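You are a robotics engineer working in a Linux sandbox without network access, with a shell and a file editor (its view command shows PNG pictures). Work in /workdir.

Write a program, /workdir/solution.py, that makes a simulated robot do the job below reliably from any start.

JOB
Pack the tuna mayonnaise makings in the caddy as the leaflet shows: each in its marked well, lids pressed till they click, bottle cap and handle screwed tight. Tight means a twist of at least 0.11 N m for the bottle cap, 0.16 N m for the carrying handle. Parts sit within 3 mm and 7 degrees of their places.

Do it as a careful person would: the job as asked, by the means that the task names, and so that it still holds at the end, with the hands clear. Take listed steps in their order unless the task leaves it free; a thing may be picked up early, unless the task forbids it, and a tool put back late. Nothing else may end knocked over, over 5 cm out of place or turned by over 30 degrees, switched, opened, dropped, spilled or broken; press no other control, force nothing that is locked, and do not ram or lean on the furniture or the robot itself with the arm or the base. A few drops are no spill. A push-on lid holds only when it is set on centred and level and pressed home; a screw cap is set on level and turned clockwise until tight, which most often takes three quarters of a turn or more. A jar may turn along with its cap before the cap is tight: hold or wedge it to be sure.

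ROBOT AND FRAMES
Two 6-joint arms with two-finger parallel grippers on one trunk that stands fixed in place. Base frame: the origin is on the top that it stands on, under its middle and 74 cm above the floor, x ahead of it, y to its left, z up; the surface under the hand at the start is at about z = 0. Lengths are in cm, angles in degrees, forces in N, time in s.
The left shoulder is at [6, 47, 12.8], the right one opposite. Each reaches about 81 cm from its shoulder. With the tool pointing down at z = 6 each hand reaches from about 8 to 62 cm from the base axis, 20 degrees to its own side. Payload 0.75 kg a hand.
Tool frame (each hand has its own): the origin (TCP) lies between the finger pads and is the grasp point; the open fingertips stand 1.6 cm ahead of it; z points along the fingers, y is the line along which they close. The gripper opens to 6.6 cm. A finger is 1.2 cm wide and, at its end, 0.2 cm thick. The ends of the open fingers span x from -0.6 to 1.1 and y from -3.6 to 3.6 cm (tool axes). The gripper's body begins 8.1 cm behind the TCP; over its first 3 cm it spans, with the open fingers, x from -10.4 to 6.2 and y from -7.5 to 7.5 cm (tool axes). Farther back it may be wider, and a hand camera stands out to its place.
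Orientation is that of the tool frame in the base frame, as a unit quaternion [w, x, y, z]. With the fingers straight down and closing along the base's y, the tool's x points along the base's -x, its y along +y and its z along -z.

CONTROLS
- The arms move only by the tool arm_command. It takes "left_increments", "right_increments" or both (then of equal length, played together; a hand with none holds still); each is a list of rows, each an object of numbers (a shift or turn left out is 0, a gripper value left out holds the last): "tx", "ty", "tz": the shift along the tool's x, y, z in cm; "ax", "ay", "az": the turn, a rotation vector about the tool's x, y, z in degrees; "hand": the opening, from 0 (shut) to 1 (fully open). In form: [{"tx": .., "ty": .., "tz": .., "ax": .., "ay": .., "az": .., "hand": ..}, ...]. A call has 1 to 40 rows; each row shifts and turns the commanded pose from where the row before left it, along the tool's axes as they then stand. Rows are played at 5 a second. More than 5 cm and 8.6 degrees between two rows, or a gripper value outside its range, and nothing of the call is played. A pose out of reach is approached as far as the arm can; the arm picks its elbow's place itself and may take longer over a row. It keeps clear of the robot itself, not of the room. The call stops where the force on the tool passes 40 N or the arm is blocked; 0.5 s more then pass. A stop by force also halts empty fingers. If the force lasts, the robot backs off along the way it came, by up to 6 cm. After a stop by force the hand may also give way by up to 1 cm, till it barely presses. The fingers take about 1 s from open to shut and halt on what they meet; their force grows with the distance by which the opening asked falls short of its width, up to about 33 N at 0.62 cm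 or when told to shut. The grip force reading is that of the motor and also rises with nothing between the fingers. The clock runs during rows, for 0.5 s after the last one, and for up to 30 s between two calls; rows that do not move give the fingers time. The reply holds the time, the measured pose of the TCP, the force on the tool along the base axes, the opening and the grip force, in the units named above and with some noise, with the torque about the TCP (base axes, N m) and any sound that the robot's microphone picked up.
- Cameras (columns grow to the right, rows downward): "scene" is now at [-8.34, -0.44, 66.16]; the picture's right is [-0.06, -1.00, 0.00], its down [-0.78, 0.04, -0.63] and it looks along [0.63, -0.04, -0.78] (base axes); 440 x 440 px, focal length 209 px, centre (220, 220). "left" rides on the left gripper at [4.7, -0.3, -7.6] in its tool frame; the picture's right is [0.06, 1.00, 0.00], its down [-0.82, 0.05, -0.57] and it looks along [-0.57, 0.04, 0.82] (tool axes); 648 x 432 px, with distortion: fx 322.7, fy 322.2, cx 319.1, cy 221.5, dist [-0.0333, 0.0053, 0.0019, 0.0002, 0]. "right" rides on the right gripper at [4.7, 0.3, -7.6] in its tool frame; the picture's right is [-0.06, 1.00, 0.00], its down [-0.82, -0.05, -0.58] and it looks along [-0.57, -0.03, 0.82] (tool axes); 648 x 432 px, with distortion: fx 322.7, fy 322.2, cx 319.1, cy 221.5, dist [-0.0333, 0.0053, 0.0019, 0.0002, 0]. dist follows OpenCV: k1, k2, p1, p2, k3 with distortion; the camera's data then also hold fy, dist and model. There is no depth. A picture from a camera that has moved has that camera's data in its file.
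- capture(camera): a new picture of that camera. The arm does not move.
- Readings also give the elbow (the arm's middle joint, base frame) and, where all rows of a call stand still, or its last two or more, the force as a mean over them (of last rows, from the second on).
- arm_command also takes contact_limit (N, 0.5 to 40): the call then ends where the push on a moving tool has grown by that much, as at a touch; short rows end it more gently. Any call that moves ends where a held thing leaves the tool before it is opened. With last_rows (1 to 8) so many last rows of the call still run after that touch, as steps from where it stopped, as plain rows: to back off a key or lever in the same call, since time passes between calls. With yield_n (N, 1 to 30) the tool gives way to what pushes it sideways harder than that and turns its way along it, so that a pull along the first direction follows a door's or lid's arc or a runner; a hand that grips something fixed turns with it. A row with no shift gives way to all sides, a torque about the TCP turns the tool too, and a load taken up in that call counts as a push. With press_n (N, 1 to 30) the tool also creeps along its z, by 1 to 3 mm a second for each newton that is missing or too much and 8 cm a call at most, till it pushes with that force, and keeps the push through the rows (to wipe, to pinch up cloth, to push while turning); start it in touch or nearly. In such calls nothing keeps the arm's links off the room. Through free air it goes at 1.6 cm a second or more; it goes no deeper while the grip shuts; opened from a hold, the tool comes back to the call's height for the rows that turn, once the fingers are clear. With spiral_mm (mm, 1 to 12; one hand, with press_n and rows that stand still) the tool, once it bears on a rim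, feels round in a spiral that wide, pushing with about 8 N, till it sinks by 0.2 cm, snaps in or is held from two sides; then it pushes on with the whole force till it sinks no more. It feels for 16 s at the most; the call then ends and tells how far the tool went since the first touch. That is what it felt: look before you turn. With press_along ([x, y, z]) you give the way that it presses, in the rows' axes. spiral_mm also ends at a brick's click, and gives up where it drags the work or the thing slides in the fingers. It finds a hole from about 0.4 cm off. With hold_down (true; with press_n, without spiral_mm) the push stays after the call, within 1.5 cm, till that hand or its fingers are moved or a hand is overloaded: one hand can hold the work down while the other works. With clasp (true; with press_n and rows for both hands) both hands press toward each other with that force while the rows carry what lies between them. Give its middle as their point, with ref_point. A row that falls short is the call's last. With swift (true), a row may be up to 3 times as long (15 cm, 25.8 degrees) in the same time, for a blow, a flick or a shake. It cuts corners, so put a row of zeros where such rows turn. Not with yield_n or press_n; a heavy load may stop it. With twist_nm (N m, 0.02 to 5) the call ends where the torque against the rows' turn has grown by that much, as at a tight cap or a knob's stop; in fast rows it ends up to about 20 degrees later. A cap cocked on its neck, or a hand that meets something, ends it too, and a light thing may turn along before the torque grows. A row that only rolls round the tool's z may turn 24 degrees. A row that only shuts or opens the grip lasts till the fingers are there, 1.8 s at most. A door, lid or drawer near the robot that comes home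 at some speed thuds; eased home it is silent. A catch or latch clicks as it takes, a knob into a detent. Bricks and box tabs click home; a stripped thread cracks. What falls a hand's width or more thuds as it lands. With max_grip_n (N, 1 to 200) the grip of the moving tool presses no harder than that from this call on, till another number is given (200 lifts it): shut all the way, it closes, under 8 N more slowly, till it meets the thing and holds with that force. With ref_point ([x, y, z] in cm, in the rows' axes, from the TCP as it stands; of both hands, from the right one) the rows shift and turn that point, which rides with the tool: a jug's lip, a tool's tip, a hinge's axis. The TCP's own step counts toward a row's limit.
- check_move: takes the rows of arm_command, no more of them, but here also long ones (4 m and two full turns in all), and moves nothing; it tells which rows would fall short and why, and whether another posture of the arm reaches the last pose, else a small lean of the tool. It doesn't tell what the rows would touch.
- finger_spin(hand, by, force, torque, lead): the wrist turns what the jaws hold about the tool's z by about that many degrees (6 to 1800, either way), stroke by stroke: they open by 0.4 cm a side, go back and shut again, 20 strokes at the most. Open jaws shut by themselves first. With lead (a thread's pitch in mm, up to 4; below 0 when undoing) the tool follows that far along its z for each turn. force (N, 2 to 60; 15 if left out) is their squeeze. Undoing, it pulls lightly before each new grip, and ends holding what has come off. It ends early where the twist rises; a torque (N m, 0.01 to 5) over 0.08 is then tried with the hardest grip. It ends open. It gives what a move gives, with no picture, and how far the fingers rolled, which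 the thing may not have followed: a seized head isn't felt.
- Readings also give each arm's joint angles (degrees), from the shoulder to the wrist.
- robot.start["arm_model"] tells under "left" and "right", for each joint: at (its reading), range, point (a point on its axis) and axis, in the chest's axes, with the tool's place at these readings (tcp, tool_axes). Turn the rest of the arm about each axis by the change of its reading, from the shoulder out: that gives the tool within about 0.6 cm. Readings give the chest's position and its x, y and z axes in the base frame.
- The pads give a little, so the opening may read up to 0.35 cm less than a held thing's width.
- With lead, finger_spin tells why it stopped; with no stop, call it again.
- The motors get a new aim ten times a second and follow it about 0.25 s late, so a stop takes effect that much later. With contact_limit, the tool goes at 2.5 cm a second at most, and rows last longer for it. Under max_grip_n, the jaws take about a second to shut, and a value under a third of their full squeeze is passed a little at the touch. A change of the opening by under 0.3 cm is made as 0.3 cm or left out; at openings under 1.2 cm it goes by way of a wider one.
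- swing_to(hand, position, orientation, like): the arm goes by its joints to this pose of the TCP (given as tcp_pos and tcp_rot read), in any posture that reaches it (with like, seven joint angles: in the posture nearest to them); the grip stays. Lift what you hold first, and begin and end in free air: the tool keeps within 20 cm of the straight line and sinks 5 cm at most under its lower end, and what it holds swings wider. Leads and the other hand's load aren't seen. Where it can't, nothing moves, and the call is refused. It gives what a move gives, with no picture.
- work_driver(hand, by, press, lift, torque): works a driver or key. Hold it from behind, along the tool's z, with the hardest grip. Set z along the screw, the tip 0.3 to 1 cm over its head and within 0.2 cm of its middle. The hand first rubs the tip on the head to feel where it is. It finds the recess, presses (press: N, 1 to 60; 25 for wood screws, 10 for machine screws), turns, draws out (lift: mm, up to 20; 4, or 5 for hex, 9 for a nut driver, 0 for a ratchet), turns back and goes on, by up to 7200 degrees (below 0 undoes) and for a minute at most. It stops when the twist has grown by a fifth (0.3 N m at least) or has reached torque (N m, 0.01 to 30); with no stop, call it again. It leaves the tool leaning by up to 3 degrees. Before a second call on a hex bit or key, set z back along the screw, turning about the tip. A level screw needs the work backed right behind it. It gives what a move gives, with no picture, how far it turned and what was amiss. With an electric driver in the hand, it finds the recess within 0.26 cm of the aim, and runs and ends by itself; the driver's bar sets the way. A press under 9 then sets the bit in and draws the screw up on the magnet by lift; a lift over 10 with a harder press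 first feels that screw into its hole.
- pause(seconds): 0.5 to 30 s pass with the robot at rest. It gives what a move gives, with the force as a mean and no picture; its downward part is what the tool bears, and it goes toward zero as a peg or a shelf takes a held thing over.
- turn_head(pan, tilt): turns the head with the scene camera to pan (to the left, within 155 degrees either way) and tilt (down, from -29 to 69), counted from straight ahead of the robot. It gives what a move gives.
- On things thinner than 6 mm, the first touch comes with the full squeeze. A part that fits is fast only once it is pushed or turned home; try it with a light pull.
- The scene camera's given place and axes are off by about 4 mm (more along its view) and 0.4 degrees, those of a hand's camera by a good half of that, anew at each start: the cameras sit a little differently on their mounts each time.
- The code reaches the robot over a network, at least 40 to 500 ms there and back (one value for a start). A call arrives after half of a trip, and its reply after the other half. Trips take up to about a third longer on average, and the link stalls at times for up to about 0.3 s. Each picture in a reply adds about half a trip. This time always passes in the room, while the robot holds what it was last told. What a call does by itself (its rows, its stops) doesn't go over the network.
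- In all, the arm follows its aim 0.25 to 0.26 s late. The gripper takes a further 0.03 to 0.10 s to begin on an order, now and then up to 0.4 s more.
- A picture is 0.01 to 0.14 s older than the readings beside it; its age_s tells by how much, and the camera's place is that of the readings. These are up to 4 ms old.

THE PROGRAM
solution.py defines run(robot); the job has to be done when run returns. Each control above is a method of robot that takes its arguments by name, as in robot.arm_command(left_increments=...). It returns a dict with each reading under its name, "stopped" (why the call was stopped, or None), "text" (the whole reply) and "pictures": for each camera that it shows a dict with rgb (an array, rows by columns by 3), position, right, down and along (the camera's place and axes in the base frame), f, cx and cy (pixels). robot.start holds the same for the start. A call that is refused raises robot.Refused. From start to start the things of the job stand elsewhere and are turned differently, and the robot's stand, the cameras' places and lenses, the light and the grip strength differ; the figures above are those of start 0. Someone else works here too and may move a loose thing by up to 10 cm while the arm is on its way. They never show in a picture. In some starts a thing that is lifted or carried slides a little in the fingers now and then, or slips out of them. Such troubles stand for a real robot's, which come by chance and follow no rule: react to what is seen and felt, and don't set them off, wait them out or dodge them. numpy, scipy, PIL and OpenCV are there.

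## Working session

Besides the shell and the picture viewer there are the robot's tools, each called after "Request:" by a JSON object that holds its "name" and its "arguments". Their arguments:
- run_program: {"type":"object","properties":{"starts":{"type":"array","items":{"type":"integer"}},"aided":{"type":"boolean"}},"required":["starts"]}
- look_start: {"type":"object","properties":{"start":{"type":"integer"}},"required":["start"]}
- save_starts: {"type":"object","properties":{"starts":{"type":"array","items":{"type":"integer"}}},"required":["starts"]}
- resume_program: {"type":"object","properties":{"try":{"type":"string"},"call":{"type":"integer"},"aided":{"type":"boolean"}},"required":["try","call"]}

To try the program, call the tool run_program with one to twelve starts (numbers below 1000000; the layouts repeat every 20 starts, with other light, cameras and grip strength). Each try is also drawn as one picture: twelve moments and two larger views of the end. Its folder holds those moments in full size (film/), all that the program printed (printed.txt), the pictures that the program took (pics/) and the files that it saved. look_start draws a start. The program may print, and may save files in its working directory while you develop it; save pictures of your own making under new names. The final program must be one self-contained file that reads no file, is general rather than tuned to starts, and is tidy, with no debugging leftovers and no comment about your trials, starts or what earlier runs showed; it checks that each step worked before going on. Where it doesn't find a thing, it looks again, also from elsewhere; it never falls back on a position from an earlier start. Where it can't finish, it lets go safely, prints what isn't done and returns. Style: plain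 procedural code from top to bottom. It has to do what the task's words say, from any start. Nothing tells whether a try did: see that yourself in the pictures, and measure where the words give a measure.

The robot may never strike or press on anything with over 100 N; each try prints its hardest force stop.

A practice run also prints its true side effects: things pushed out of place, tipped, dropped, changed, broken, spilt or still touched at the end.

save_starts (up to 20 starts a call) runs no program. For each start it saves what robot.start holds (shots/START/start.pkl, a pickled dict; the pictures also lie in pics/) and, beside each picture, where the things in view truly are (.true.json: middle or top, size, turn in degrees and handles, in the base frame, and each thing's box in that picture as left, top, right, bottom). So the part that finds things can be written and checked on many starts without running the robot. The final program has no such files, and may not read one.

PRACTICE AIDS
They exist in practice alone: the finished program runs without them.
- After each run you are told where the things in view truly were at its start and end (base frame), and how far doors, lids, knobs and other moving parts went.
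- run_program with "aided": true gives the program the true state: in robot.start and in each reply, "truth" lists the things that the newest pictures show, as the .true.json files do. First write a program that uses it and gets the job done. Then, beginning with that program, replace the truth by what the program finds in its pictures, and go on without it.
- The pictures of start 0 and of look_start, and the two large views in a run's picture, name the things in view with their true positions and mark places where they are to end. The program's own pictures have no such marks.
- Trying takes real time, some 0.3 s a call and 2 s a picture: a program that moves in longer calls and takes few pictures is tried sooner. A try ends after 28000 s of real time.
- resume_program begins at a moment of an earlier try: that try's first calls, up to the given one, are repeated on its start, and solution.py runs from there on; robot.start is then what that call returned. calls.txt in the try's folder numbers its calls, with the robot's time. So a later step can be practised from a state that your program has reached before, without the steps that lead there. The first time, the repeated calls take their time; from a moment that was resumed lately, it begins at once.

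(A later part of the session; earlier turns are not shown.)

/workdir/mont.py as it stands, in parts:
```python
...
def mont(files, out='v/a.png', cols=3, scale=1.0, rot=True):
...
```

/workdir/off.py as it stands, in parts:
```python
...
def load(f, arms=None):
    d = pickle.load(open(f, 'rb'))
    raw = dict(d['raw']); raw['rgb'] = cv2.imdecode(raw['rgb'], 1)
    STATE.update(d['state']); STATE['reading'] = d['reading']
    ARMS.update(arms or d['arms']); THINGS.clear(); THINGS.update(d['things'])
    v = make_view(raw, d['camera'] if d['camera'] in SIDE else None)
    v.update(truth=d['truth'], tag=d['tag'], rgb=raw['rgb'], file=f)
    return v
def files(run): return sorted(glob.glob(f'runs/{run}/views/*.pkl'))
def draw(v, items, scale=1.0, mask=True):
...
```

```bash
cd /workdir && ls && wc -l src/*.py dev/*.py && cat build.sh
```

```text
an1.py
an10.py
an2.py
an3.py
an4.py
an5.py
an6.py
an7.py
an8.py
an9.py
build.sh
cal9.pkl
dev
fit1.pkl
fit5.pkl
fit9.pkl
kin.py
lib.py
mont.py
off.py
pics
runs
shots
sight.pkl
solution.py
src
start0
v
vis.py
   57 src/10_head.py
   86 src/20_geometry.py
   96 src/30_motion.py
   71 src/40_pictures.py
  122 src/50_edges.py
   23 src/55_world.py
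   92 src/60_calibrate.py
    8 src/90_run.py
   22 dev/log.py
   21 dev/t1.py
   26 dev/t2.py
  624 total
#!/bin/bash
cd /workdir
python3 - "$@" <<'PY'
import glob,sys
parts=[open(f).read().strip('\n') for f in sorted(glob.glob('src/*.py'))]
open('lib.py','w').write('\n\n\n'.join(parts)+'\n')
parts+=[open(f).read().strip('\n') for f in sys.argv[1:]]
open('solution.py','w').write('\n\n\n'.join(parts)+'\n')
PY
python3 -c "import solution"
```

```bash
cd /workdir && cat src/10_head.py src/20_geometry.py src/30_motion.py
```

```text
"""Packs the tuna mayonnaise caddy in the order of its leaflet.

The hands first calibrate themselves on the caddy's wells. Every part is then found in the hand
cameras' pictures, measured again in the grip, set in its place and checked there.
Lengths are in cm and angles in degrees. A pose is a 4 x 4 matrix; a part's frame has its origin
in the middle of its foot and its z along its axis.
"""
import cv2
import numpy as np
from scipy import ndimage
from scipy.optimize import least_squares
from scipy.spatial.transform import Rotation

# The robot.
SIDE = {'left': -1.0, 'right': 1.0}
UPPER_ARM = np.array([6.0, 0.0, 30.0])
FOREARM = 30.0
WRIST_TO_TCP = 20.0
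JOINT_LOW = np.array([-120.0, -85.0, 20.0, -100.0, -100.0, -166.0])
JOINT_HIGH = np.array([120.0, 66.0, 160.0, 100.0, 121.0, 166.0])
DEAD_BAND = np.array([0.17, 0.45, 0.27, 0.15, 0.08, 0.2])
FULL_OPENING = 6.6
PAD_X = 0.25
TIP_Z = 1.65
# Cuts through a finger: z, x from, x to, and y from, y to, counted from the gripping face.
FINGER = np.array([[TIP_Z, -0.3, 0.85, 0.0, 0.2], [0.0, -0.9, 1.3, 0.1, 0.95],
                   [-3.0, -2.0, 1.95, 0.3, 2.2], [-4.2, -2.4, 2.7, 0.4, 3.5],
                   [-6.5, -2.7, 2.8, 0.5, 3.6]])

# The caddy, in a frame in the middle of its top, and the board that it stands on.
CADDY_TOP = 4.2
CADDY_HALF = np.array([9.75, 13.0])
WELLS = {'mayonnaise': (5.95, 0.0), 'olive': (5.95, 8.5), 'cucumber': (-4.25, -8.5),
         'tuna': (-4.25, 0.0), 'tomato': (-4.25, 8.5)}
WELL_RING = 3.15
WELL_DEPTH = 2.2
BOTTLE_WELL = (5.95, -8.5)
BOTTLE_WELL_HALF = 2.5
STUD = (0.85, -4.25)
STUD_HEIGHT = 1.4
BOARD_TOP = 1.2
BOARD_MIDDLE = (4.25, 0.0)
BOARD_HALF = np.array([15.0, 40.0])
PEG = (15.45, -7.0)

# Colours as log(red / green) and log(blue / green).
WOOD = np.array([0.2, -0.33])
TINTS = {'olive': (0.55, 0.8), 'mayonnaise': (-0.8, 0.65), 'tomato': (1.1, 0.0),
         'tuna': (0.18, -1.2), 'cucumber': (-0.85, -0.65)}

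STATE = {}
ARMS = {}
THINGS = {}


class Setback(Exception):
    """A step did not work out; the caller may look again and retry."""
# ---------------------------------------------------------------- poses and kinematics

def shift(x=0.0, y=0.0, z=0.0):
    pose = np.eye(4)
    pose[:3, 3] = x, y, z
    return pose


def turn(axis, angle):
    i, j = {'x': (1, 2), 'y': (2, 0), 'z': (0, 1)}[axis]
    pose = np.eye(4)
    pose[i, i] = pose[j, j] = np.cos(np.radians(angle))
    pose[j, i] = np.sin(np.radians(angle))
    pose[i, j] = -pose[j, i]
    return pose


def motion(step):
    """The pose made of a shift and a rotation vector."""
    pose = shift(*step[:3])
    pose[:3, :3] = cv2.Rodrigues(np.radians(np.asarray(step[3:], float)))[0]
    return pose


def step_of(pose):
    return np.r_[pose[:3, 3], Rotation.from_matrix(pose[:3, :3]).as_rotvec(degrees=True)]


def inv(pose):
    return np.linalg.inv(pose)


def apply(pose, points):
    return np.asarray(points, float) @ pose[:3, :3].T + pose[:3, 3]


def unit(vectors):
    return vectors / np.maximum(np.linalg.norm(vectors, axis=-1, keepdims=True), 1e-9)


def wrap(angle, period=360.0):
    return (angle + period / 2) % period - period / 2


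def heading(vector):
    return np.degrees(np.arctan2(vector[1], vector[0]))


def tilt(pose):
    return np.degrees(np.arccos(np.clip(pose[2, 2], -1, 1)))


def pointing_down(yaw, lean=0.0):
    """Tool axes with the camera facing along yaw and the fingers leaning that way."""
    return turn('z', yaw) @ turn('y', 180 - lean)


def forward(hand, q):
    side = SIDE[hand]
    return (shift(*ARMS[hand]['shoulder']) @ turn('z', side * q[0]) @ turn('y', q[1])
            @ shift(*UPPER_ARM) @ turn('y', q[2]) @ shift(z=FOREARM) @ turn('z', side * q[3])
            @ turn('y', q[4]) @ turn('z', side * q[5]) @ shift(z=WRIST_TO_TCP))


def inverse(hand, pose):
    """Joint angles for a tool pose, elbow up and forearm unflipped; a straight arm if too far."""
    wrist = pose[:3, 3] - WRIST_TO_TCP * pose[:3, 2] - ARMS[hand]['shoulder']
    upper, span = np.linalg.norm(UPPER_ARM), np.linalg.norm(wrist)
    crook = heading(UPPER_ARM[::-2])
    slope = heading((wrist[2], np.hypot(wrist[0], wrist[1])))
    near, far = np.degrees(np.arccos(np.clip(
        [(upper ** 2 + span ** 2 - FOREARM ** 2) / (2 * upper * span),
         (FOREARM ** 2 + span ** 2 - upper ** 2) / (2 * FOREARM * span)], -1, 1)))
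    rest = (turn('z', heading(wrist)) @ turn('y', slope + far)).T[:3, :3] @ pose[:3, :3]
    roll, pitch, spin = heading(rest[:2, 2]), tilt(rest), heading((-rest[2, 0], rest[2, 1]))
    if abs(roll) > 90:
        roll, pitch, spin = wrap(roll + 180), -pitch, wrap(spin + 180)
    side = SIDE[hand]
    return np.array([side * heading(wrist), slope - near - crook, near + far + crook,
                     side * roll, pitch, side * spin])


def joint_room(hand, pose):
    """Degrees by which the tightest joint stays inside its range at this pose."""
    q = inverse(hand, pose) - ARMS[hand]['offsets']
    return min((q - JOINT_LOW).min(), (JOINT_HIGH - q).min())
# ---------------------------------------------------------------- moving the arms

def call(control, **arguments):
    """Uses a control of the robot and keeps its readings."""
    try:
        reply = getattr(STATE['robot'], control)(**arguments)
    except STATE['robot'].Refused as refusal:
        raise Setback(f'{control} was refused: {refusal}')
    if 'left_tcp_pos' in reply:
        STATE['reading'] = reply
    return reply


def read_pose(hand):
    """The tool's pose as the motors report it."""
    w, x, y, z = STATE['reading'][hand + '_tcp_rot']
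    pose = shift(*STATE['reading'][hand + '_tcp_pos'])
    pose[:3, :3] = Rotation.from_quat([x, y, z, w]).as_matrix()
    return pose


def read_joints(hand):
    return np.delete(np.array(STATE['reading'][hand + '_joint angles'], float), 2)


def corrected(hand, q, pose, offsets):
    """Where something on the hand truly is that the motors report at this pose."""
    return forward(hand, q + offsets) @ inv(forward(hand, q)) @ pose


def tool_pose(hand):
    return corrected(hand, read_joints(hand), read_pose(hand), ARMS[hand]['offsets'])


def opening(hand):
    return STATE['reading'][hand + '_gripper_width']


def line(hand, start, end, stride=3.0):
    """Poses along a straight way; the tool spins the way round that its wrist allows."""
    change = SIDE[hand] * (inverse(hand, end) - inverse(hand, start))
    spin = change[0] - change[5]
    rest = step_of(inv(turn('z', spin) @ start) @ end)[3:]
    if np.linalg.norm(step_of(inv(start) @ end)[3:]) < np.linalg.norm(rest) and abs(spin) < 90:
        spin, rest = 0.0, step_of(inv(start) @ end)[3:]
    way = end[:3, 3] - start[:3, 3]
    count = int(max(np.linalg.norm(way) / stride, (abs(spin) + np.linalg.norm(rest)) / 7.0)) + 1
    poses = []
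    for part in np.arange(1, count + 1) / count:
        pose = turn('z', spin * part) @ start @ motion(np.r_[0, 0, 0, rest * part])
        pose[:3, 3] = start[:3, 3] + way * part
        poses.append(pose)
    return poses


def follow(hand, poses, **options):
    """Moves the tool through true poses. Each joint is led by its friction's dead band."""
    arm = ARMS[hand]
    for first in range(0, len(poses), 40):
        q = inverse(hand, tool_pose(hand)) - arm['offsets']
        lead, rows = arm['lead'], []
        aim = forward(hand, q + lead)
        for pose in poses[first:first + 40]:
            goal = inverse(hand, pose) - arm['offsets']
            share = np.minimum(np.abs(goal - q) / 0.15, 1.0) ** 2
            lead = lead + share * (np.sign(goal - q) * DEAD_BAND - lead)
            q, last, aim = goal, aim, forward(hand, goal + lead)
            rows.append(dict(zip(('tx', 'ty', 'tz', 'ax', 'ay', 'az'), step_of(inv(last) @ aim).tolist())))
        reply = call('arm_command', **{hand + '_increments': rows}, **options)
        reached = inverse(hand, tool_pose(hand)) - arm['offsets']
        arm['lead'] = np.clip(q + lead - reached, -DEAD_BAND, DEAD_BAND)
        if reply['stopped']:
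            break
    return reply


def move(hand, pose, stride=3.0, **options):
    return follow(hand, line(hand, tool_pose(hand), pose, stride), **options)


def settle(hand, pose, within=0.1, point=(PAD_X, 0.0, 1.0), tries=12):
    """Nudges the tool until the given point on it is where it should be; tells what is left."""
    for attempt in range(tries + 1):
        now = tool_pose(hand)
        miss = apply(now, point) - apply(pose, point)
        left = max(np.hypot(miss[0], miss[1]), 0.6 * abs(miss[2]),
                   0.08 * np.linalg.norm(step_of(inv(now) @ pose)[3:]))
        if left <= within * (1 + 0.05 * attempt) or attempt == tries:
            return left
        move(hand, pose)


def set_opening(hand, width, **options):
    """Opens or shuts the fingers and waits for them."""
    row = {'hand': float(np.clip(width / FULL_OPENING, 0, 1))}
    return call('arm_command', **{hand + '_increments': [row] * 3}, **options)
```

```bash
cd /workdir && cat src/40_pictures.py src/50_edges.py src/55_world.py
```

```text
# ---------------------------------------------------------------- pictures

def make_view(picture, hand=None):
    """A picture with what the searches need: colour features, a mask and the camera's pose."""
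    reported = shift(*picture['position'])
    axes = np.array([picture['right'], picture['down'], picture['along']], float).T
    reported[:3, :3] = Rotation.from_matrix(axes).as_matrix()
    image = cv2.GaussianBlur(picture['rgb'].astype(np.float32), (0, 0), 0.6)
    logs = np.log(image + 8)
    view = {'hand': hand, 'image': image, 'reported': reported, 'camera': reported,
            'colour': np.dstack([logs.mean(2), logs[..., 0] - logs[..., 1], logs[..., 2] - logs[..., 1]]),
            'focal': np.array([picture['f'], picture.get('fy', picture['f'])], float),
            'centre': np.array([picture['cx'], picture['cy']], float) - 0.5,
            'lens': np.array(picture.get('dist', np.zeros(5)), float),
            'free': np.ones(image.shape[:2], np.float32)}
    if hand:
        view.update(joints=read_joints(hand), on_tool=inv(read_pose(hand)) @ reported, opening=opening(hand))
        place_camera(view)
    return view


def place_camera(view):
    """Puts the view's camera where the calibration says, and masks the fingers."""
    arm = ARMS[view['hand']]
    view['camera'] = corrected(view['hand'], view['joints'], view['reported'], arm['offsets']) @ motion(arm['mount'])
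    view['tool'] = view['camera'] @ inv(view['on_tool'] @ motion(arm['mount']))
    hidden = np.zeros(view['free'].shape, np.uint8)
    for side in (-1, 1):
        cuts = [[(x, side * (view['opening'] / 2 + y), z) for x in (x0, x1) for y in (y0, y1)]
                for z, x0, x1, y0, y1 in FINGER]
        for near, far in zip(cuts, cuts[1:]):
            corners = project(view, apply(view['tool'], near + far))
            cv2.fillConvexPoly(hidden, cv2.convexHull(np.round(corners).astype(np.int32)), 1)
    view['free'] = 1 - cv2.dilate(hidden, np.ones((7, 7), np.uint8)).astype(np.float32)


def photograph(camera):
    picture = call('capture', camera=camera)['pictures'][camera]
    return make_view(picture, camera if camera in SIDE else None)


def project(view, points):
    """Pixels of points in the base frame."""
    local = (np.asarray(points, float) - view['camera'][:3, 3]) @ view['camera'][:3, :3]
    depth = np.maximum(local[..., 2], 0.2)
    x, y = local[..., 0] / depth, local[..., 1] / depth
    k1, k2, p1, p2, k3 = view['lens']
    r2 = np.minimum(x * x + y * y, 3.0)
    gain = 1 + r2 * (k1 + r2 * (k2 + r2 * k3))
    bent = np.stack([x * gain + 2 * p1 * x * y + p2 * (r2 + 2 * x * x),
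                     y * gain + p1 * (r2 + 2 * y * y) + 2 * p2 * x * y], -1)
    return np.clip(bent * view['focal'] + view['centre'], -5000, 5000)


def on_level(view, pixels, z):
    """The points at height z that these pixels show."""
    matrix = np.diag(np.r_[view['focal'], 1.0])
    matrix[:2, 2] = view['centre']
    flat = cv2.undistortPoints(np.asarray(pixels, float).reshape(-1, 1, 2), matrix, view['lens']).reshape(-1, 2)
    rays = np.c_[flat, np.ones(len(flat))] @ view['camera'][:3, :3].T
    eye = view['camera'][:3, 3]
    return eye + rays * ((z - eye[2]) / np.minimum(rays[:, 2], -1e-3))[:, None]


def sample(layer, pixels):
    """Values of a picture layer at pixels of any shape; zero outside the picture."""
    flat = np.asarray(pixels, np.float32).reshape(-1, 2)
    padded = np.zeros((-(-len(flat) // 1000) * 1000, 2), np.float32)
    padded[:len(flat)] = flat
    values = cv2.remap(layer, padded.reshape(-1, 1000, 2), None, cv2.INTER_LINEAR)
    return values.reshape(len(padded), -1)[:len(flat)].reshape(np.shape(pixels)[:-1] + layer.shape[2:])
# ---------------------------------------------------------------- fitting outlines to pictures
# An outline is an array with a row for each edge point: its place, the edge's direction, the
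# direction to the edge's outer side, and the weights of brightness and the two colour features
# that make the inner side score higher than the outer (all zero: any change of colour will do).

ANY = (0.0, 0.0, 0.0)
BRIGHT = (1.5, 0.0, 0.0)


def edge_rows(points, along, outward, contrast):
    return np.hstack([np.broadcast_to(np.asarray(part, float), np.shape(points))
                      for part in (points, along, outward, contrast)])


def circle(radius, z, contrast, middle=(0.0, 0.0), count=48):
    angles = np.linspace(0, 2 * np.pi, count, endpoint=False)
    radial = np.c_[np.cos(angles), np.sin(angles), np.zeros(count)]
    return edge_rows(np.r_[middle, z] + radius * radial, np.cross([0, 0, 1], radial), radial, contrast)


def segment(start, end, outward, contrast, spacing=0.35):
    start, end = np.asarray(start, float), np.asarray(end, float)
    count = max(2, int(np.linalg.norm(end - start) / spacing))
    points = start + ((np.arange(count) + 0.5) / count)[:, None] * (end - start)
    return edge_rows(points, unit(end - start), outward, contrast)


def rectangle(half, z, contrast, middle=(0.0, 0.0), spacing=0.35):
    sides = []
    for outward in np.array([[1, 0, 0], [0, 1, 0], [-1, 0, 0], [0, -1, 0]]):
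        mid = np.r_[middle, z] + outward * np.r_[half, 0]
        run_on = 0.88 * np.cross([0, 0, 1], outward) * np.r_[half, 0]
        sides.append(segment(mid - run_on, mid + run_on, outward, contrast, spacing))
    return np.vstack(sides)


def tint_contrast(tint, ground):
    difference = np.asarray(tint) - ground
    return np.r_[0.0, difference / (difference @ difference)]


def edge_pixels(view, pose, outline):
    """Pixels of the outline's points, and the unit normals to their outer side."""
    pixels = project(view, apply(pose, outline[:, :3]))
    along = project(view, apply(pose, outline[:, :3] + 0.01 * outline[:, 3:6])) - pixels
    outward = project(view, apply(pose, outline[:, :3] + 0.01 * outline[:, 6:9])) - pixels
    normals = unit(np.c_[along[:, 1], -along[:, 0]])
    return pixels, normals * np.where((normals * outward).sum(1) < 0, -1, 1)[:, None]


def step_strength(steps, contrast):
    """How well changes of the colour features, inner less outer, answer to the expected ones."""
    unsigned = np.linalg.norm(steps * [1.5, 2.5, 2.5], axis=-1)
    return np.where(np.abs(contrast).sum(-1) > 0, (steps * contrast).sum(-1), unsigned)


def trace(view, pose, outline, reach):
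    """Seeks each point's edge across the outline: its pixel and normal, if found and if in sight."""
    pixels, normals = edge_pixels(view, pose, outline)
    across = np.arange(-reach - 3, reach + 3.01, 0.5)
    track = pixels[:, None] + across[:, None] * normals[:, None]
    free = ndimage.binary_erosion(sample(view['free'], track) > 0.99, np.ones((1, 9)))
    slope = -2 * ndimage.gaussian_filter1d(sample(view['colour'], track), 2, axis=1, order=1, mode='nearest')
    strength = step_strength(slope, outline[:, None, 9:]) * free
    best = (np.minimum(strength, 0.3) * (1 - 0.6 * (across / (reach + 3)) ** 2) + 0.05 * strength).argmax(1)
    rows = np.arange(len(outline))
    change = np.linalg.norm(ndimage.gaussian_filter1d(sample(view['image'], track), 1.5, axis=1, order=1,
                                                      mode='nearest'), axis=2)
    near = np.clip(best[:, None] + np.arange(-3, 4), 1, len(across) - 2)
    peak = near[rows, change[rows[:, None], near].argmax(1)]
    before, top, after = (change[rows, peak + k] for k in (-1, 0, 1))
    found = (strength[rows, best] > 0.035) & (top >= before) & (top >= after)
    place = across[peak] + 0.25 * np.clip((before - after) / np.minimum(before - 2 * top + after, -1e-6), -2, 2)
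    return pixels + place[:, None] * normals, normals, found, free[:, len(across) // 2]


def fit(views, pose, outline_for, spread, reaches=(8, 4, 3)):
    """Moves a pose until its outline lies on the pictures' edges.

    spread tells how far the pose may be off along and about its own axes. The result holds the
    pose, the count and share of the visible points that agree, and the pose's covariance."""
    spread = np.maximum(np.asarray(spread, float), 1e-3)
    step, agree, visible, covariance = np.zeros(6), 0, 0, np.diag(spread ** 2)
    for reach in reaches:
        marks, visible = [], 0
        for view in views:
            outline = outline_for(view, pose @ motion(step))
            if len(outline):
                pixels, normals, found, in_sight = trace(view, pose @ motion(step), outline, reach)
                found &= in_sight
                marks.append((view, outline[found, :3], pixels[found], normals[found]))
                visible += in_sight.sum()

        def misses(trial):
            moved = pose @ motion(trial)
            return np.concatenate([np.zeros(0)] + [((project(seen, apply(moved, points)) - at) * across).sum(1)
                                                   for seen, points, at, across in marks])

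        for _ in range(5):
            miss = misses(step)
            slopes = np.array([misses(step + nudge) - miss for nudge in 1e-3 * np.eye(6)]).T / 1e-3
            weights = 1 / (1 + (miss / (0.22 * reach)) ** 2) ** 1.5 / 2.0
            covariance = inv(slopes.T @ (slopes * weights[:, None]) + np.diag(spread ** -2.0))
            step = step - covariance @ (slopes.T @ (weights * miss) + step / spread ** 2)
        agree = int((np.abs(misses(step)) < 1.2).sum())
    return {'pose': pose @ motion(step), 'agree': agree, 'share': agree / max(visible, 1),
            'covariance': covariance}


def scan(view, pose, outline, shifts, gap=3.0):
    """Scores the outline at the pose moved by each of these shifts in the base frame."""
    _, normals = edge_pixels(view, pose, outline)
    pixels = project(view, apply(pose, outline[:, :3]) + shifts[:, None])
    inner, outer = pixels - gap * normals, pixels + gap * normals
    free = (sample(view['free'], inner) > 0.99) & (sample(view['free'], outer) > 0.99)
    strength = step_strength(sample(view['colour'], inner) - sample(view['colour'], outer), outline[:, 9:])
    return (np.clip(strength, -0.7, 0.7) * free).mean(1) / 0.7


def level_shifts(reach, spacing):
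    steps = np.arange(-reach, reach + 1e-6, spacing)
    return np.array([(x, y, 0.0) for x in steps for y in steps])
def in_sight_of(view, points, own):
    return np.ones(len(points), bool)


def within_reach(hand, pose):
    """The pose, drawn toward the shoulder as far as the arm's length asks for."""
    for _ in range(40):
        if inverse(hand, pose)[2] > JOINT_LOW[2] + 10:
            break
        pose = shift(*(0.5 * unit(ARMS[hand]['shoulder'][:2] - pose[:2, 3]))) @ pose
    return pose


def travel(hand, pose, required=True):
    poses = line(hand, tool_pose(hand), pose)
    if min(joint_room(hand, p) for p in poses) < 0:
        return False
    follow(hand, poses)
    return True


def park(hand):
    travel(hand, shift(28, -44 * SIDE[hand], 27) @ pointing_down(0))
```

```bash
cd /workdir && cat src/60_calibrate.py src/90_run.py dev/log.py dev/t2.py off.py mont.py; cat an9.py an10.py
```

```text
# ---------------------------------------------------------------- finding the caddy and calibrating

def well_outline(count=48):
    return np.vstack([circle(WELL_RING, 0.0, tint_contrast(TINTS[name], WOOD), place, count)
                      for name, place in WELLS.items()])


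def caddy_outline(view, pose):
    outline = np.vstack([well_outline(), rectangle(CADDY_HALF, 0.0, (1.2, 0, 0), spacing=0.7),
                         rectangle([BOTTLE_WELL_HALF] * 2, 0.065, (0.0, -1.3, 2.2), BOTTLE_WELL)])
    return outline[in_sight_of(view, apply(pose, outline[:, :3]), 'caddy')]


def locate_caddy():
    """The caddy's rough pose from the scene camera."""
    for attempt in range(3):
        if attempt:
            call('turn_head', pan=25.0 * (-1) ** attempt, tilt=50.0)
        view = photograph('scene')
        shifts, best = level_shifts(24, 0.8), (0.0, None)
        for yaw in range(-180, 180, 8):
            pose = shift(34, 0, CADDY_TOP) @ turn('z', yaw)
            scores = scan(view, pose, well_outline(8), shifts, gap=2.0)
            if scores.max() > best[0]:
                best = (scores.max(), shift(*shifts[scores.argmax()]) @ pose)
        if best[0] > 0.4:
            return fit([view], best[1], lambda *_: well_outline(24), (1, 1, 0, 0, 0, 6), (3, 2))['pose']
    raise Setback('the caddy was not found')


def sight_caddy(view, reach):
    """The caddy's pose as this picture shows it, sought within reach of where it is expected."""
    pose, shifts, best = STATE['caddy'], level_shifts(reach, 0.3), (-1.0, None)
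    for yaw in ((-4, 0, 4) if reach > 1 else (0,)):
        scores = scan(view, pose @ turn('z', yaw), well_outline(24), shifts, gap=5.0)
        if scores.max() > best[0]:
            best = (scores.max(), shift(*shifts[scores.argmax()]) @ pose @ turn('z', yaw))
    result = fit([view], best[1], caddy_outline, (2, 2, 2, 5, 5, 5), (14, 8, 5, 3, 3))
    return result if result['share'] > 0.75 and result['agree'] > 130 else None


def solve_calibration(sightings):
    """Joint offsets, camera mounts and the caddy's pose that explain all sightings of the caddy."""
    start = STATE['caddy']
    spread = np.r_[[1.0, 1.0, 1.0, 3.0, 2.0, 3.0, 0.3, 0.3, 0.3, 0.3, 0.3, 0.3] * 2, 2.0, 2.0, 5.0]

    def caddy_at(values):
        return start @ motion([values[24], values[25], 0, 0, 0, values[26]])

    def misses(values):
        parts = [values / spread]
        for view, in_camera, weights in sightings:
            own = values[:12] if view['hand'] == 'left' else values[12:24]
            camera = corrected(view['hand'], view['joints'], view['reported'], own[:6]) @ motion(own[6:])
            parts.append(weights @ step_of(inv(camera @ in_camera) @ caddy_at(values)))
        return np.concatenate(parts)

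    values = least_squares(misses, np.zeros(27), loss='soft_l1', f_scale=3.0, max_nfev=25).x
    for hand, own in (('left', values[:12]), ('right', values[12:24])):
        ARMS[hand].update(offsets=own[:6], mount=own[6:])
    STATE['caddy'] = caddy_at(values)


def viewpoint(target, distance, yaw, lean=0.0, slant=0.0):
    """A tool pose from which the camera sees the target in the open part of its picture."""
    pose = pointing_down(yaw, lean) @ turn('x', slant)
    return shift(*target) @ pose @ shift(-4.7 + 0.33 * distance, 0, 7.6 - 0.94 * distance)


def calibrate():
    """Shows each hand the caddy from several sides and learns how its readings are off."""
    sightings = []
    for hand, side in SIDE.items():
        count = 0
        for distance, yaw, lean, slant in ((26, 20, 5, 0), (22, -55, 0, 12), (18, -10, 18, -8), (20, 45, 28, 0),
                                           (18, 110, 12, 8), (22, 150, -5, -14), (17, 60, -6, 0), (27, 70, 16, 6),
                                           (24, 0, 12, 0), (24, 90, 20, 0), (20, 35, 10, 0)):
            pose = viewpoint(STATE['caddy'][:3, 3], distance, side * yaw, lean, side * slant)
            if count >= 8 or not travel(hand, within_reach(hand, pose), required=False):
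                continue
            view = photograph(hand)
            result = sight_caddy(view, 0.9) if count >= 2 else None
            result = result or sight_caddy(view, 4.0)
            if result:
                floor = np.diag([0.03, 0.03, 0.03, 0.07, 0.07, 0.07]) ** 2
                weights = np.linalg.cholesky(inv(0.1 * result['covariance'] + floor)).T
                sightings.append((view, inv(view['camera']) @ result['pose'], weights))
                solve_calibration(sightings)
                count += 1
        if count < 5:
            raise Setback(f'the {hand} hand could not be calibrated on the caddy')
        park(hand)
def begin(robot):
    STATE.clear()
    THINGS.clear()
    STATE.update(robot=robot, reading=robot.start)
    for hand in SIDE:
        shoulder = np.add(robot.start['chest position'], robot.start['arm_model'][hand]['point'][1])
        ARMS[hand] = {'shoulder': shoulder, 'offsets': np.zeros(6), 'mount': np.zeros(6),
                      'lead': np.zeros(6), 'held': None}
import pickle, os, time
_photograph = photograph
_call = call
def call(control, **arguments):
    reply = _call(control, **arguments)
    STATE['calls'] = STATE.get('calls', 0) + 1
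    if 'truth' in reply: STATE['truth'] = reply['truth']
    if control == 'capture': STATE['raw'] = reply['pictures'][arguments['camera']]
    if reply.get('stopped') and control != 'capture': print('   [%d] %s stopped: %s' % (STATE['calls'], control, reply['stopped']))
    for l in reply['text'].split('\n'):
        if 'sound' in l or 'heard' in l or 'microphone' in l: print('   [%d]' % STATE['calls'], l)
    return reply
def photograph(camera):
    view = _photograph(camera)
    view['n'] = STATE['calls']
    os.makedirs('views', exist_ok=True)
    raw = dict(STATE['raw']); raw['rgb'] = cv2.imencode('.png', raw['rgb'])[1]
    pickle.dump(dict(raw=raw, camera=camera, reading={k: v for k, v in STATE['reading'].items() if k not in ('pictures', 'truth')},
                     truth=STATE.get('truth'), arms=ARMS, things=THINGS, tag=STATE.get('tag'),
                     state={k: v for k, v in STATE.items() if k not in ('robot', 'reading', 'raw', 'truth', 'views')}), open('views/%04d.pkl' % STATE['calls'], 'wb'))
    return view
np.set_printoptions(precision=2, suppress=True, linewidth=200)
def run(robot):
    begin(robot)
    for h in SIDE: park(h)
    STATE['caddy'] = locate_caddy()
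    STATE['tag'] = 'cal'
    calibrate()
    print('caddy', step_of(STATE['caddy']), STATE['calls'])
    for h in SIDE:
        s = SIDE[h]
        STATE['tag'] = 'survey'
        for x, y, yaw in ((-8, 30, 0), (4, 32, 0), (15, 33, 0), (26, 28, 0), (20, 12, 20), (8, 16, 0), (-14, 12, 0)):
            p = within_reach(h, viewpoint(apply(STATE['caddy'], [x, -s * y, -3]), 31, s * yaw, 5))
            if travel(h, p): photograph(h)
        STATE['tag'] = 'close'
        for t in robot.start['truth']:
            c = np.array(t['centre'])
            if t['name'] in ('wooden caddy', 'makings board', 'caddy leaflet') or 'shirt' in t['name'] or (c[1] + 3) * s > 0: continue
            yaw = heading(c - ARMS[h]['shoulder'])
            for lean in (0, 10, 20, 30):
                p = viewpoint(c, 21, yaw, lean)
                if joint_room(h, p) > 5:
                    p[2, 3] = max(p[2, 3], 17 if any('handle' in u['name'] and u['tilt'] == 0 for u in robot.start['truth']) else 13)
                    p = within_reach(h, p)
                    travel(h, p); photograph(h); break
        move(h, within_reach(h, shift(z=8) @ tool_pose(h)))
        park(h)
"""offline helpers: load saved views"""
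import pickle, glob, cv2, numpy as np, lib
from lib import *
from mont import mont
np.set_printoptions(precision=2, suppress=True, linewidth=200)
def load(f, arms=None):
    d = pickle.load(open(f, 'rb'))
    raw = dict(d['raw']); raw['rgb'] = cv2.imdecode(raw['rgb'], 1)
    STATE.update(d['state']); STATE['reading'] = d['reading']
    ARMS.update(arms or d['arms']); THINGS.clear(); THINGS.update(d['things'])
    v = make_view(raw, d['camera'] if d['camera'] in SIDE else None)
    v.update(truth=d['truth'], tag=d['tag'], rgb=raw['rgb'], file=f)
    return v
def files(run): return sorted(glob.glob(f'runs/{run}/views/*.pkl'))
def draw(v, items, scale=1.0, mask=True):
    im = np.ascontiguousarray(v['rgb'][:, :, ::-1])
    if mask:
        cs, _ = cv2.findContours((v['free'] < 0.5).astype(np.uint8), cv2.RETR_LIST, cv2.CHAIN_APPROX_NONE); cv2.drawContours(im, cs, -1, (90, 60, 0), 1)
    im = cv2.resize(im, None, fx=scale, fy=scale, interpolation=cv2.INTER_CUBIC)
    for pose, outline, *col in items:
        if not len(outline): continue
        for p in project(v, apply(pose, outline[:, :3])):
            cv2.circle(im, tuple(np.round(((p + 0.5) * scale - 0.5) * 8).astype(int)), 6, col[0] if col else (0, 255, 255), -1, cv2.LINE_AA, 3)
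    im = np.ascontiguousarray(im[::-1, ::-1]) if v['hand'] else im
    cv2.putText(im, v['file'].split('/')[1][-7:] + ' ' + v['file'][-8:-4] + ' ' + str(v['hand']) + ' ' + str(v['tag']), (5, 16), 0, 0.5, (0, 255, 255), 1)
    return im
import sys, cv2, numpy as np, os
def mont(files, out='v/a.png', cols=3, scale=1.0, rot=True):
    ims=[]
    for f in files:
        im=cv2.imread(f) if isinstance(f,str) else f
        if isinstance(f,str) and rot and 'scene' not in f and 'film' not in f: im=np.ascontiguousarray(im[::-1,::-1])
        if scale!=1: im=cv2.resize(im,None,fx=scale,fy=scale,interpolation=cv2.INTER_CUBIC if scale>1 else cv2.INTER_AREA)
        if isinstance(f,str): cv2.putText(im,os.path.basename(f)[:-4],(5,18),0,0.55,(0,255,255),2)
        ims.append(im)
    H=max(i.shape[0] for i in ims); W=max(i.shape[1] for i in ims)
    rows=(len(ims)+cols-1)//cols
    o=np.zeros((rows*H,min(cols,len(ims))*W,3),np.uint8)
    for k,i in enumerate(ims):
        o[k//cols*H:k//cols*H+i.shape[0],k%cols*W:k%cols*W+i.shape[1]]=i
    cv2.imwrite(out,o)
if __name__=='__main__':
    mont(sys.argv[4:],sys.argv[1],int(sys.argv[2]),float(sys.argv[3]))
from off import *
import sys
def board_outline(view, pose):
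    eye = apply(inv(pose), view['camera'][:3, 3])
    o = rectangle(BOARD_HALF, BOARD_TOP - CADDY_TOP, (-1.2, 0, 0), BOARD_MIDDLE, 1.0)
    o[((eye - o[:, :3]) * o[:, 6:9]).sum(1) > 0, 2] -= BOARD_TOP
    return o
def both(view, pose):
    o = np.vstack([caddy_outline(view, pose), board_outline(view, pose)])
    loc = apply(inv(view['camera']) @ pose, o[:, :3])
    return o[loc[:, 2] > 0.55 * np.linalg.norm(loc, axis=1)]
if __name__ == '__main__':
  out = {}
  for s in [0, 3, 4, 12, 15]:
    F = files(f'008_start{s}'); last = pickle.load(open(F[-1], 'rb')); S = []; ims = []
    for f in F[1:]:
        v = load(f, last['arms']); STATE['caddy'] = last['state']['caddy']
        r = fit([v], STATE['caddy'], both, (1, 1, 1, 1.5, 1.5, 1.5), (12, 8, 5, 3, 3))
        if s == 3:
            if v['tag'] == 'survey': ims.append(draw(v, [(r['pose'], both(v, r['pose']))]))
        if r['share'] > 0.6 and r['agree'] > 30:
            S.append(({k: v[k] for k in ('hand', 'joints', 'reported', 'tag')}, inv(v['camera']) @ r['pose'], r['covariance'], r['agree'], r['share']))
    print(s, len(F), len(S), np.percentile([x[4] for x in S], [0, 10, 50]))
    out[s] = S
    if ims: mont(ims[:6] + ims[7:13], 'v/a.png', 3, 0.85)
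  pickle.dump(out, open('sight.pkl', 'wb'))
from off import *
out=pickle.load(open('sight.pkl','rb'))
load(files('008_start0')[1])
def gt(h,q):
    a=np.radians; r1=30*np.sin(a(q[1]))+6*np.cos(a(q[1])); r2=30*np.sin(a(q[1]+q[2])); T=forward(h,q); rad=unit((T[:3,3]-20*T[:3,2]-ARMS[h]['shoulder'])*[1,1,0]); r3=8*T[:3,2]@rad
    return np.array([0,(0.8*r1/2+0.85*(r1+0.45*r2)+0.9*(r1+r2+r3)),0.85*0.45*r2+0.9*(r2+r3),0,0.9*r3,0])*0.0981
Q0=np.array([55,15,75,0,85,20.])
models={
 'const':(lambda h,q:np.zeros((6,0)),[]),
 'grav':(lambda h,q:np.diag(gt(h,q)-[0,6,3.5,0,0,0])[:,[1,2,4]],[.1,.3,.5]),
 'slope':(lambda h,q:np.diag((q-Q0)/57.3),[.5]*6),
 'slope23':(lambda h,q:np.diag((q-Q0)/57.3)[:,1:3],[.5]*2),
 'sin2':(lambda h,q:np.c_[np.diag(np.sin(np.radians(q-Q0))),np.diag(1-np.cos(np.radians(q-Q0)))],[.5]*12),
}
for name,(B,sp) in models.items():
  print(name)
  for s,S in out.items():
    n=12+len(sp); start=shift(31.75,-3,4.2)
    spread=np.r_[([1,1,1,3,2,3,.3,.3,.3,.3,.3,.3]+sp)*2,2,2,5]
    floor=np.diag([0.02]*3+[0.04]*3)**2
    W=[np.linalg.cholesky(inv(0.1*x[2]+floor)).T for x in S]; BB=[B(x[0]['hand'],x[0]['joints']) for x in S]
    def misses(z):
        P=[]
        for (v,ic,*_),w,b in zip(S,W,BB):
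            own=z[:n] if v['hand']=='left' else z[n:2*n]
            cam=corrected(v['hand'],v['joints'],v['reported'],own[:6]+b@own[12:])@motion(own[6:12])
            P.append(w@step_of(inv(cam@ic)@start@motion([z[-3],z[-2],0,0,0,z[-1]])))
        return np.r_[np.concatenate(P),z/spread]
    z=np.zeros(2*n+3)
    for it in range(4):
        r=misses(z); J=np.array([misses(z+d)-r for d in 1e-3*np.eye(len(z))]).T/1e-3
        w=1/(1+(r/3)**2) if it else np.ones(len(r)); w[-len(z):]=1
        z-=np.linalg.solve(J.T@(J*w[:,None]),J.T@(w*r))
    r=misses(z)[:-len(z)]
    print('  ',s,'rms %.2f'%np.sqrt(np.mean(np.minimum(r*r,16))),'caddy',z[-3:],'L',z[6:9],z[12:n],'R',z[n+6:n+9],z[n+12:2*n])
```

View /workdir/start0/pics/000_scene.png

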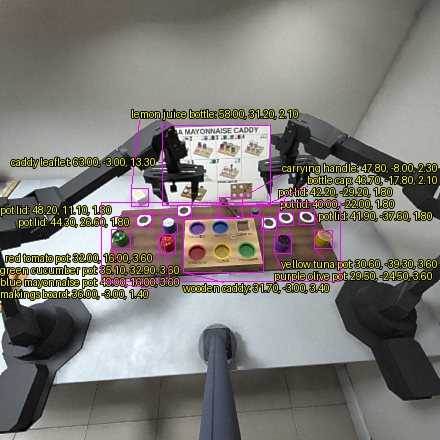

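```bash
cd /workdir && ls runs runs/008_start3 && python3 - <<'E'
from off import *
F=files('008_start3')
ims=[]
for f in F:
    v=load(f)
    if v['tag']=='close': ims.append(draw(v,[]))
print(len(ims))
mont(ims[:9],'v/a.png',3,0.9)
for t in v['truth']: print(t)
E
```

```text
runs:
002_start1
003_start1
004_start1
005_start1
005_start5
005_start9
006_start9
007_start5
008_start0
008_start12
008_start15
008_start3
008_start4

runs/008_start3:
calls.txt
film
film.png
pics
printed.txt
solution.py
views
12
{'name': 'red tomato pot', 'centre': [32.0, 16.0, 3.6], 'size': [4.8, 4.8, 4.8], 'yaw': -90.0, 'tilt': 0, 'foot_top_z': [1.2, 6.0]}
{'name': 'yellow tuna pot', 'centre': [28.0, -21.3, 3.6], 'size': [4.8, 4.8, 4.8], 'yaw': 0.0, 'tilt': 0, 'foot_top_z': [1.2, 6.0]}
{'name': 'green cucumber pot', 'centre': [37.5, 33.7, 3.6], 'size': [4.8, 4.8, 4.8], 'yaw': 63.0, 'tilt': 0, 'foot_top_z': [1.2, 6.0]}
{'name': 'purple olive pot', 'centre': [32.5, -39.5, 3.6], 'size': [4.8, 4.8, 4.8], 'yaw': -148.0, 'tilt': 0, 'foot_top_z': [1.2, 6.0]}
{'name': 'blue mayonnaise pot', 'centre': [48.9, 31.2, 3.6], 'size': [4.8, 4.8, 4.8], 'yaw': -92.0, 'tilt': 0, 'foot_top_z': [1.2, 6.0]}
{'name': 'lemon juice bottle', 'centre': [46.7, 3.6, 5.5], 'size': [4.2, 4.2, 8.5], 'yaw': -61.0, 'tilt': 0, 'foot_top_z': [1.2, 9.7]}
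{'name': 'pot lid', 'centre': [40.0, -22.0, 1.8], 'size': [5.6, 5.6, 1.2], 'yaw': -90.0, 'tilt': 0, 'foot_top_z': [1.2, 2.4]}
{'name': 'pot lid', 'centre': [42.3, -37.4, 1.8], 'size': [5.6, 5.6, 1.2], 'yaw': -113.0, 'tilt': 0, 'foot_top_z': [1.2, 2.4]}
{'name': 'pot lid', 'centre': [34.9, 23.7, 1.8], 'size': [5.6, 5.6, 1.2], 'yaw': 159.0, 'tilt': 0, 'foot_top_z': [1.2, 2.4]}
{'name': 'pot lid', 'centre': [53.3, 23.0, 1.2], 'size': [5.6, 5.6, 1.2], 'yaw': 99.0, 'tilt': 14, 'foot_top_z': [-0.1, 2.6]}
{'name': 'pot lid', 'centre': [33.7, -30.8, 1.8], 'size': [5.6, 5.6, 1.2], 'yaw': 1.0, 'tilt': 0, 'foot_top_z': [1.2, 2.4]}
{'name': 'bottle cap', 'centre': [49.0, -39.7, 2.1], 'size': [3.0, 3.0, 1.7], 'yaw': -178.0, 'tilt': 0, 'foot_top_z': [1.2, 2.9]}
{'name': 'carrying handle', 'centre': [46.0, -8.8, 2.5], 'size': [3.2, 3.2, 13.0], 'yaw': 9.0, 'tilt': 86, 'foot_top_z': [-0.1, 5.0]}
{'name': 'makings board', 'centre': [36.0, -3.0, 1.4], 'size': [80.0, 30.0, 2.8], 'yaw': -90.0, 'tilt': 0, 'foot_top_z': [0.0, 2.8]}
{'name': 'wooden caddy', 'centre': [31.8, -3.0, 3.4], 'size': [26.0, 19.5, 4.4], 'yaw': -90.0, 'tilt': 0, 'foot_top_z': [1.2, 5.6]}
{'name': 'caddy leaflet', 'centre': [62.6, -5.8, 13.3], 'size': [42.0, 19.3, 26.5], 'yaw': -91.0, 'tilt': 0, 'foot_top_z': [0.0, 26.5]}
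```

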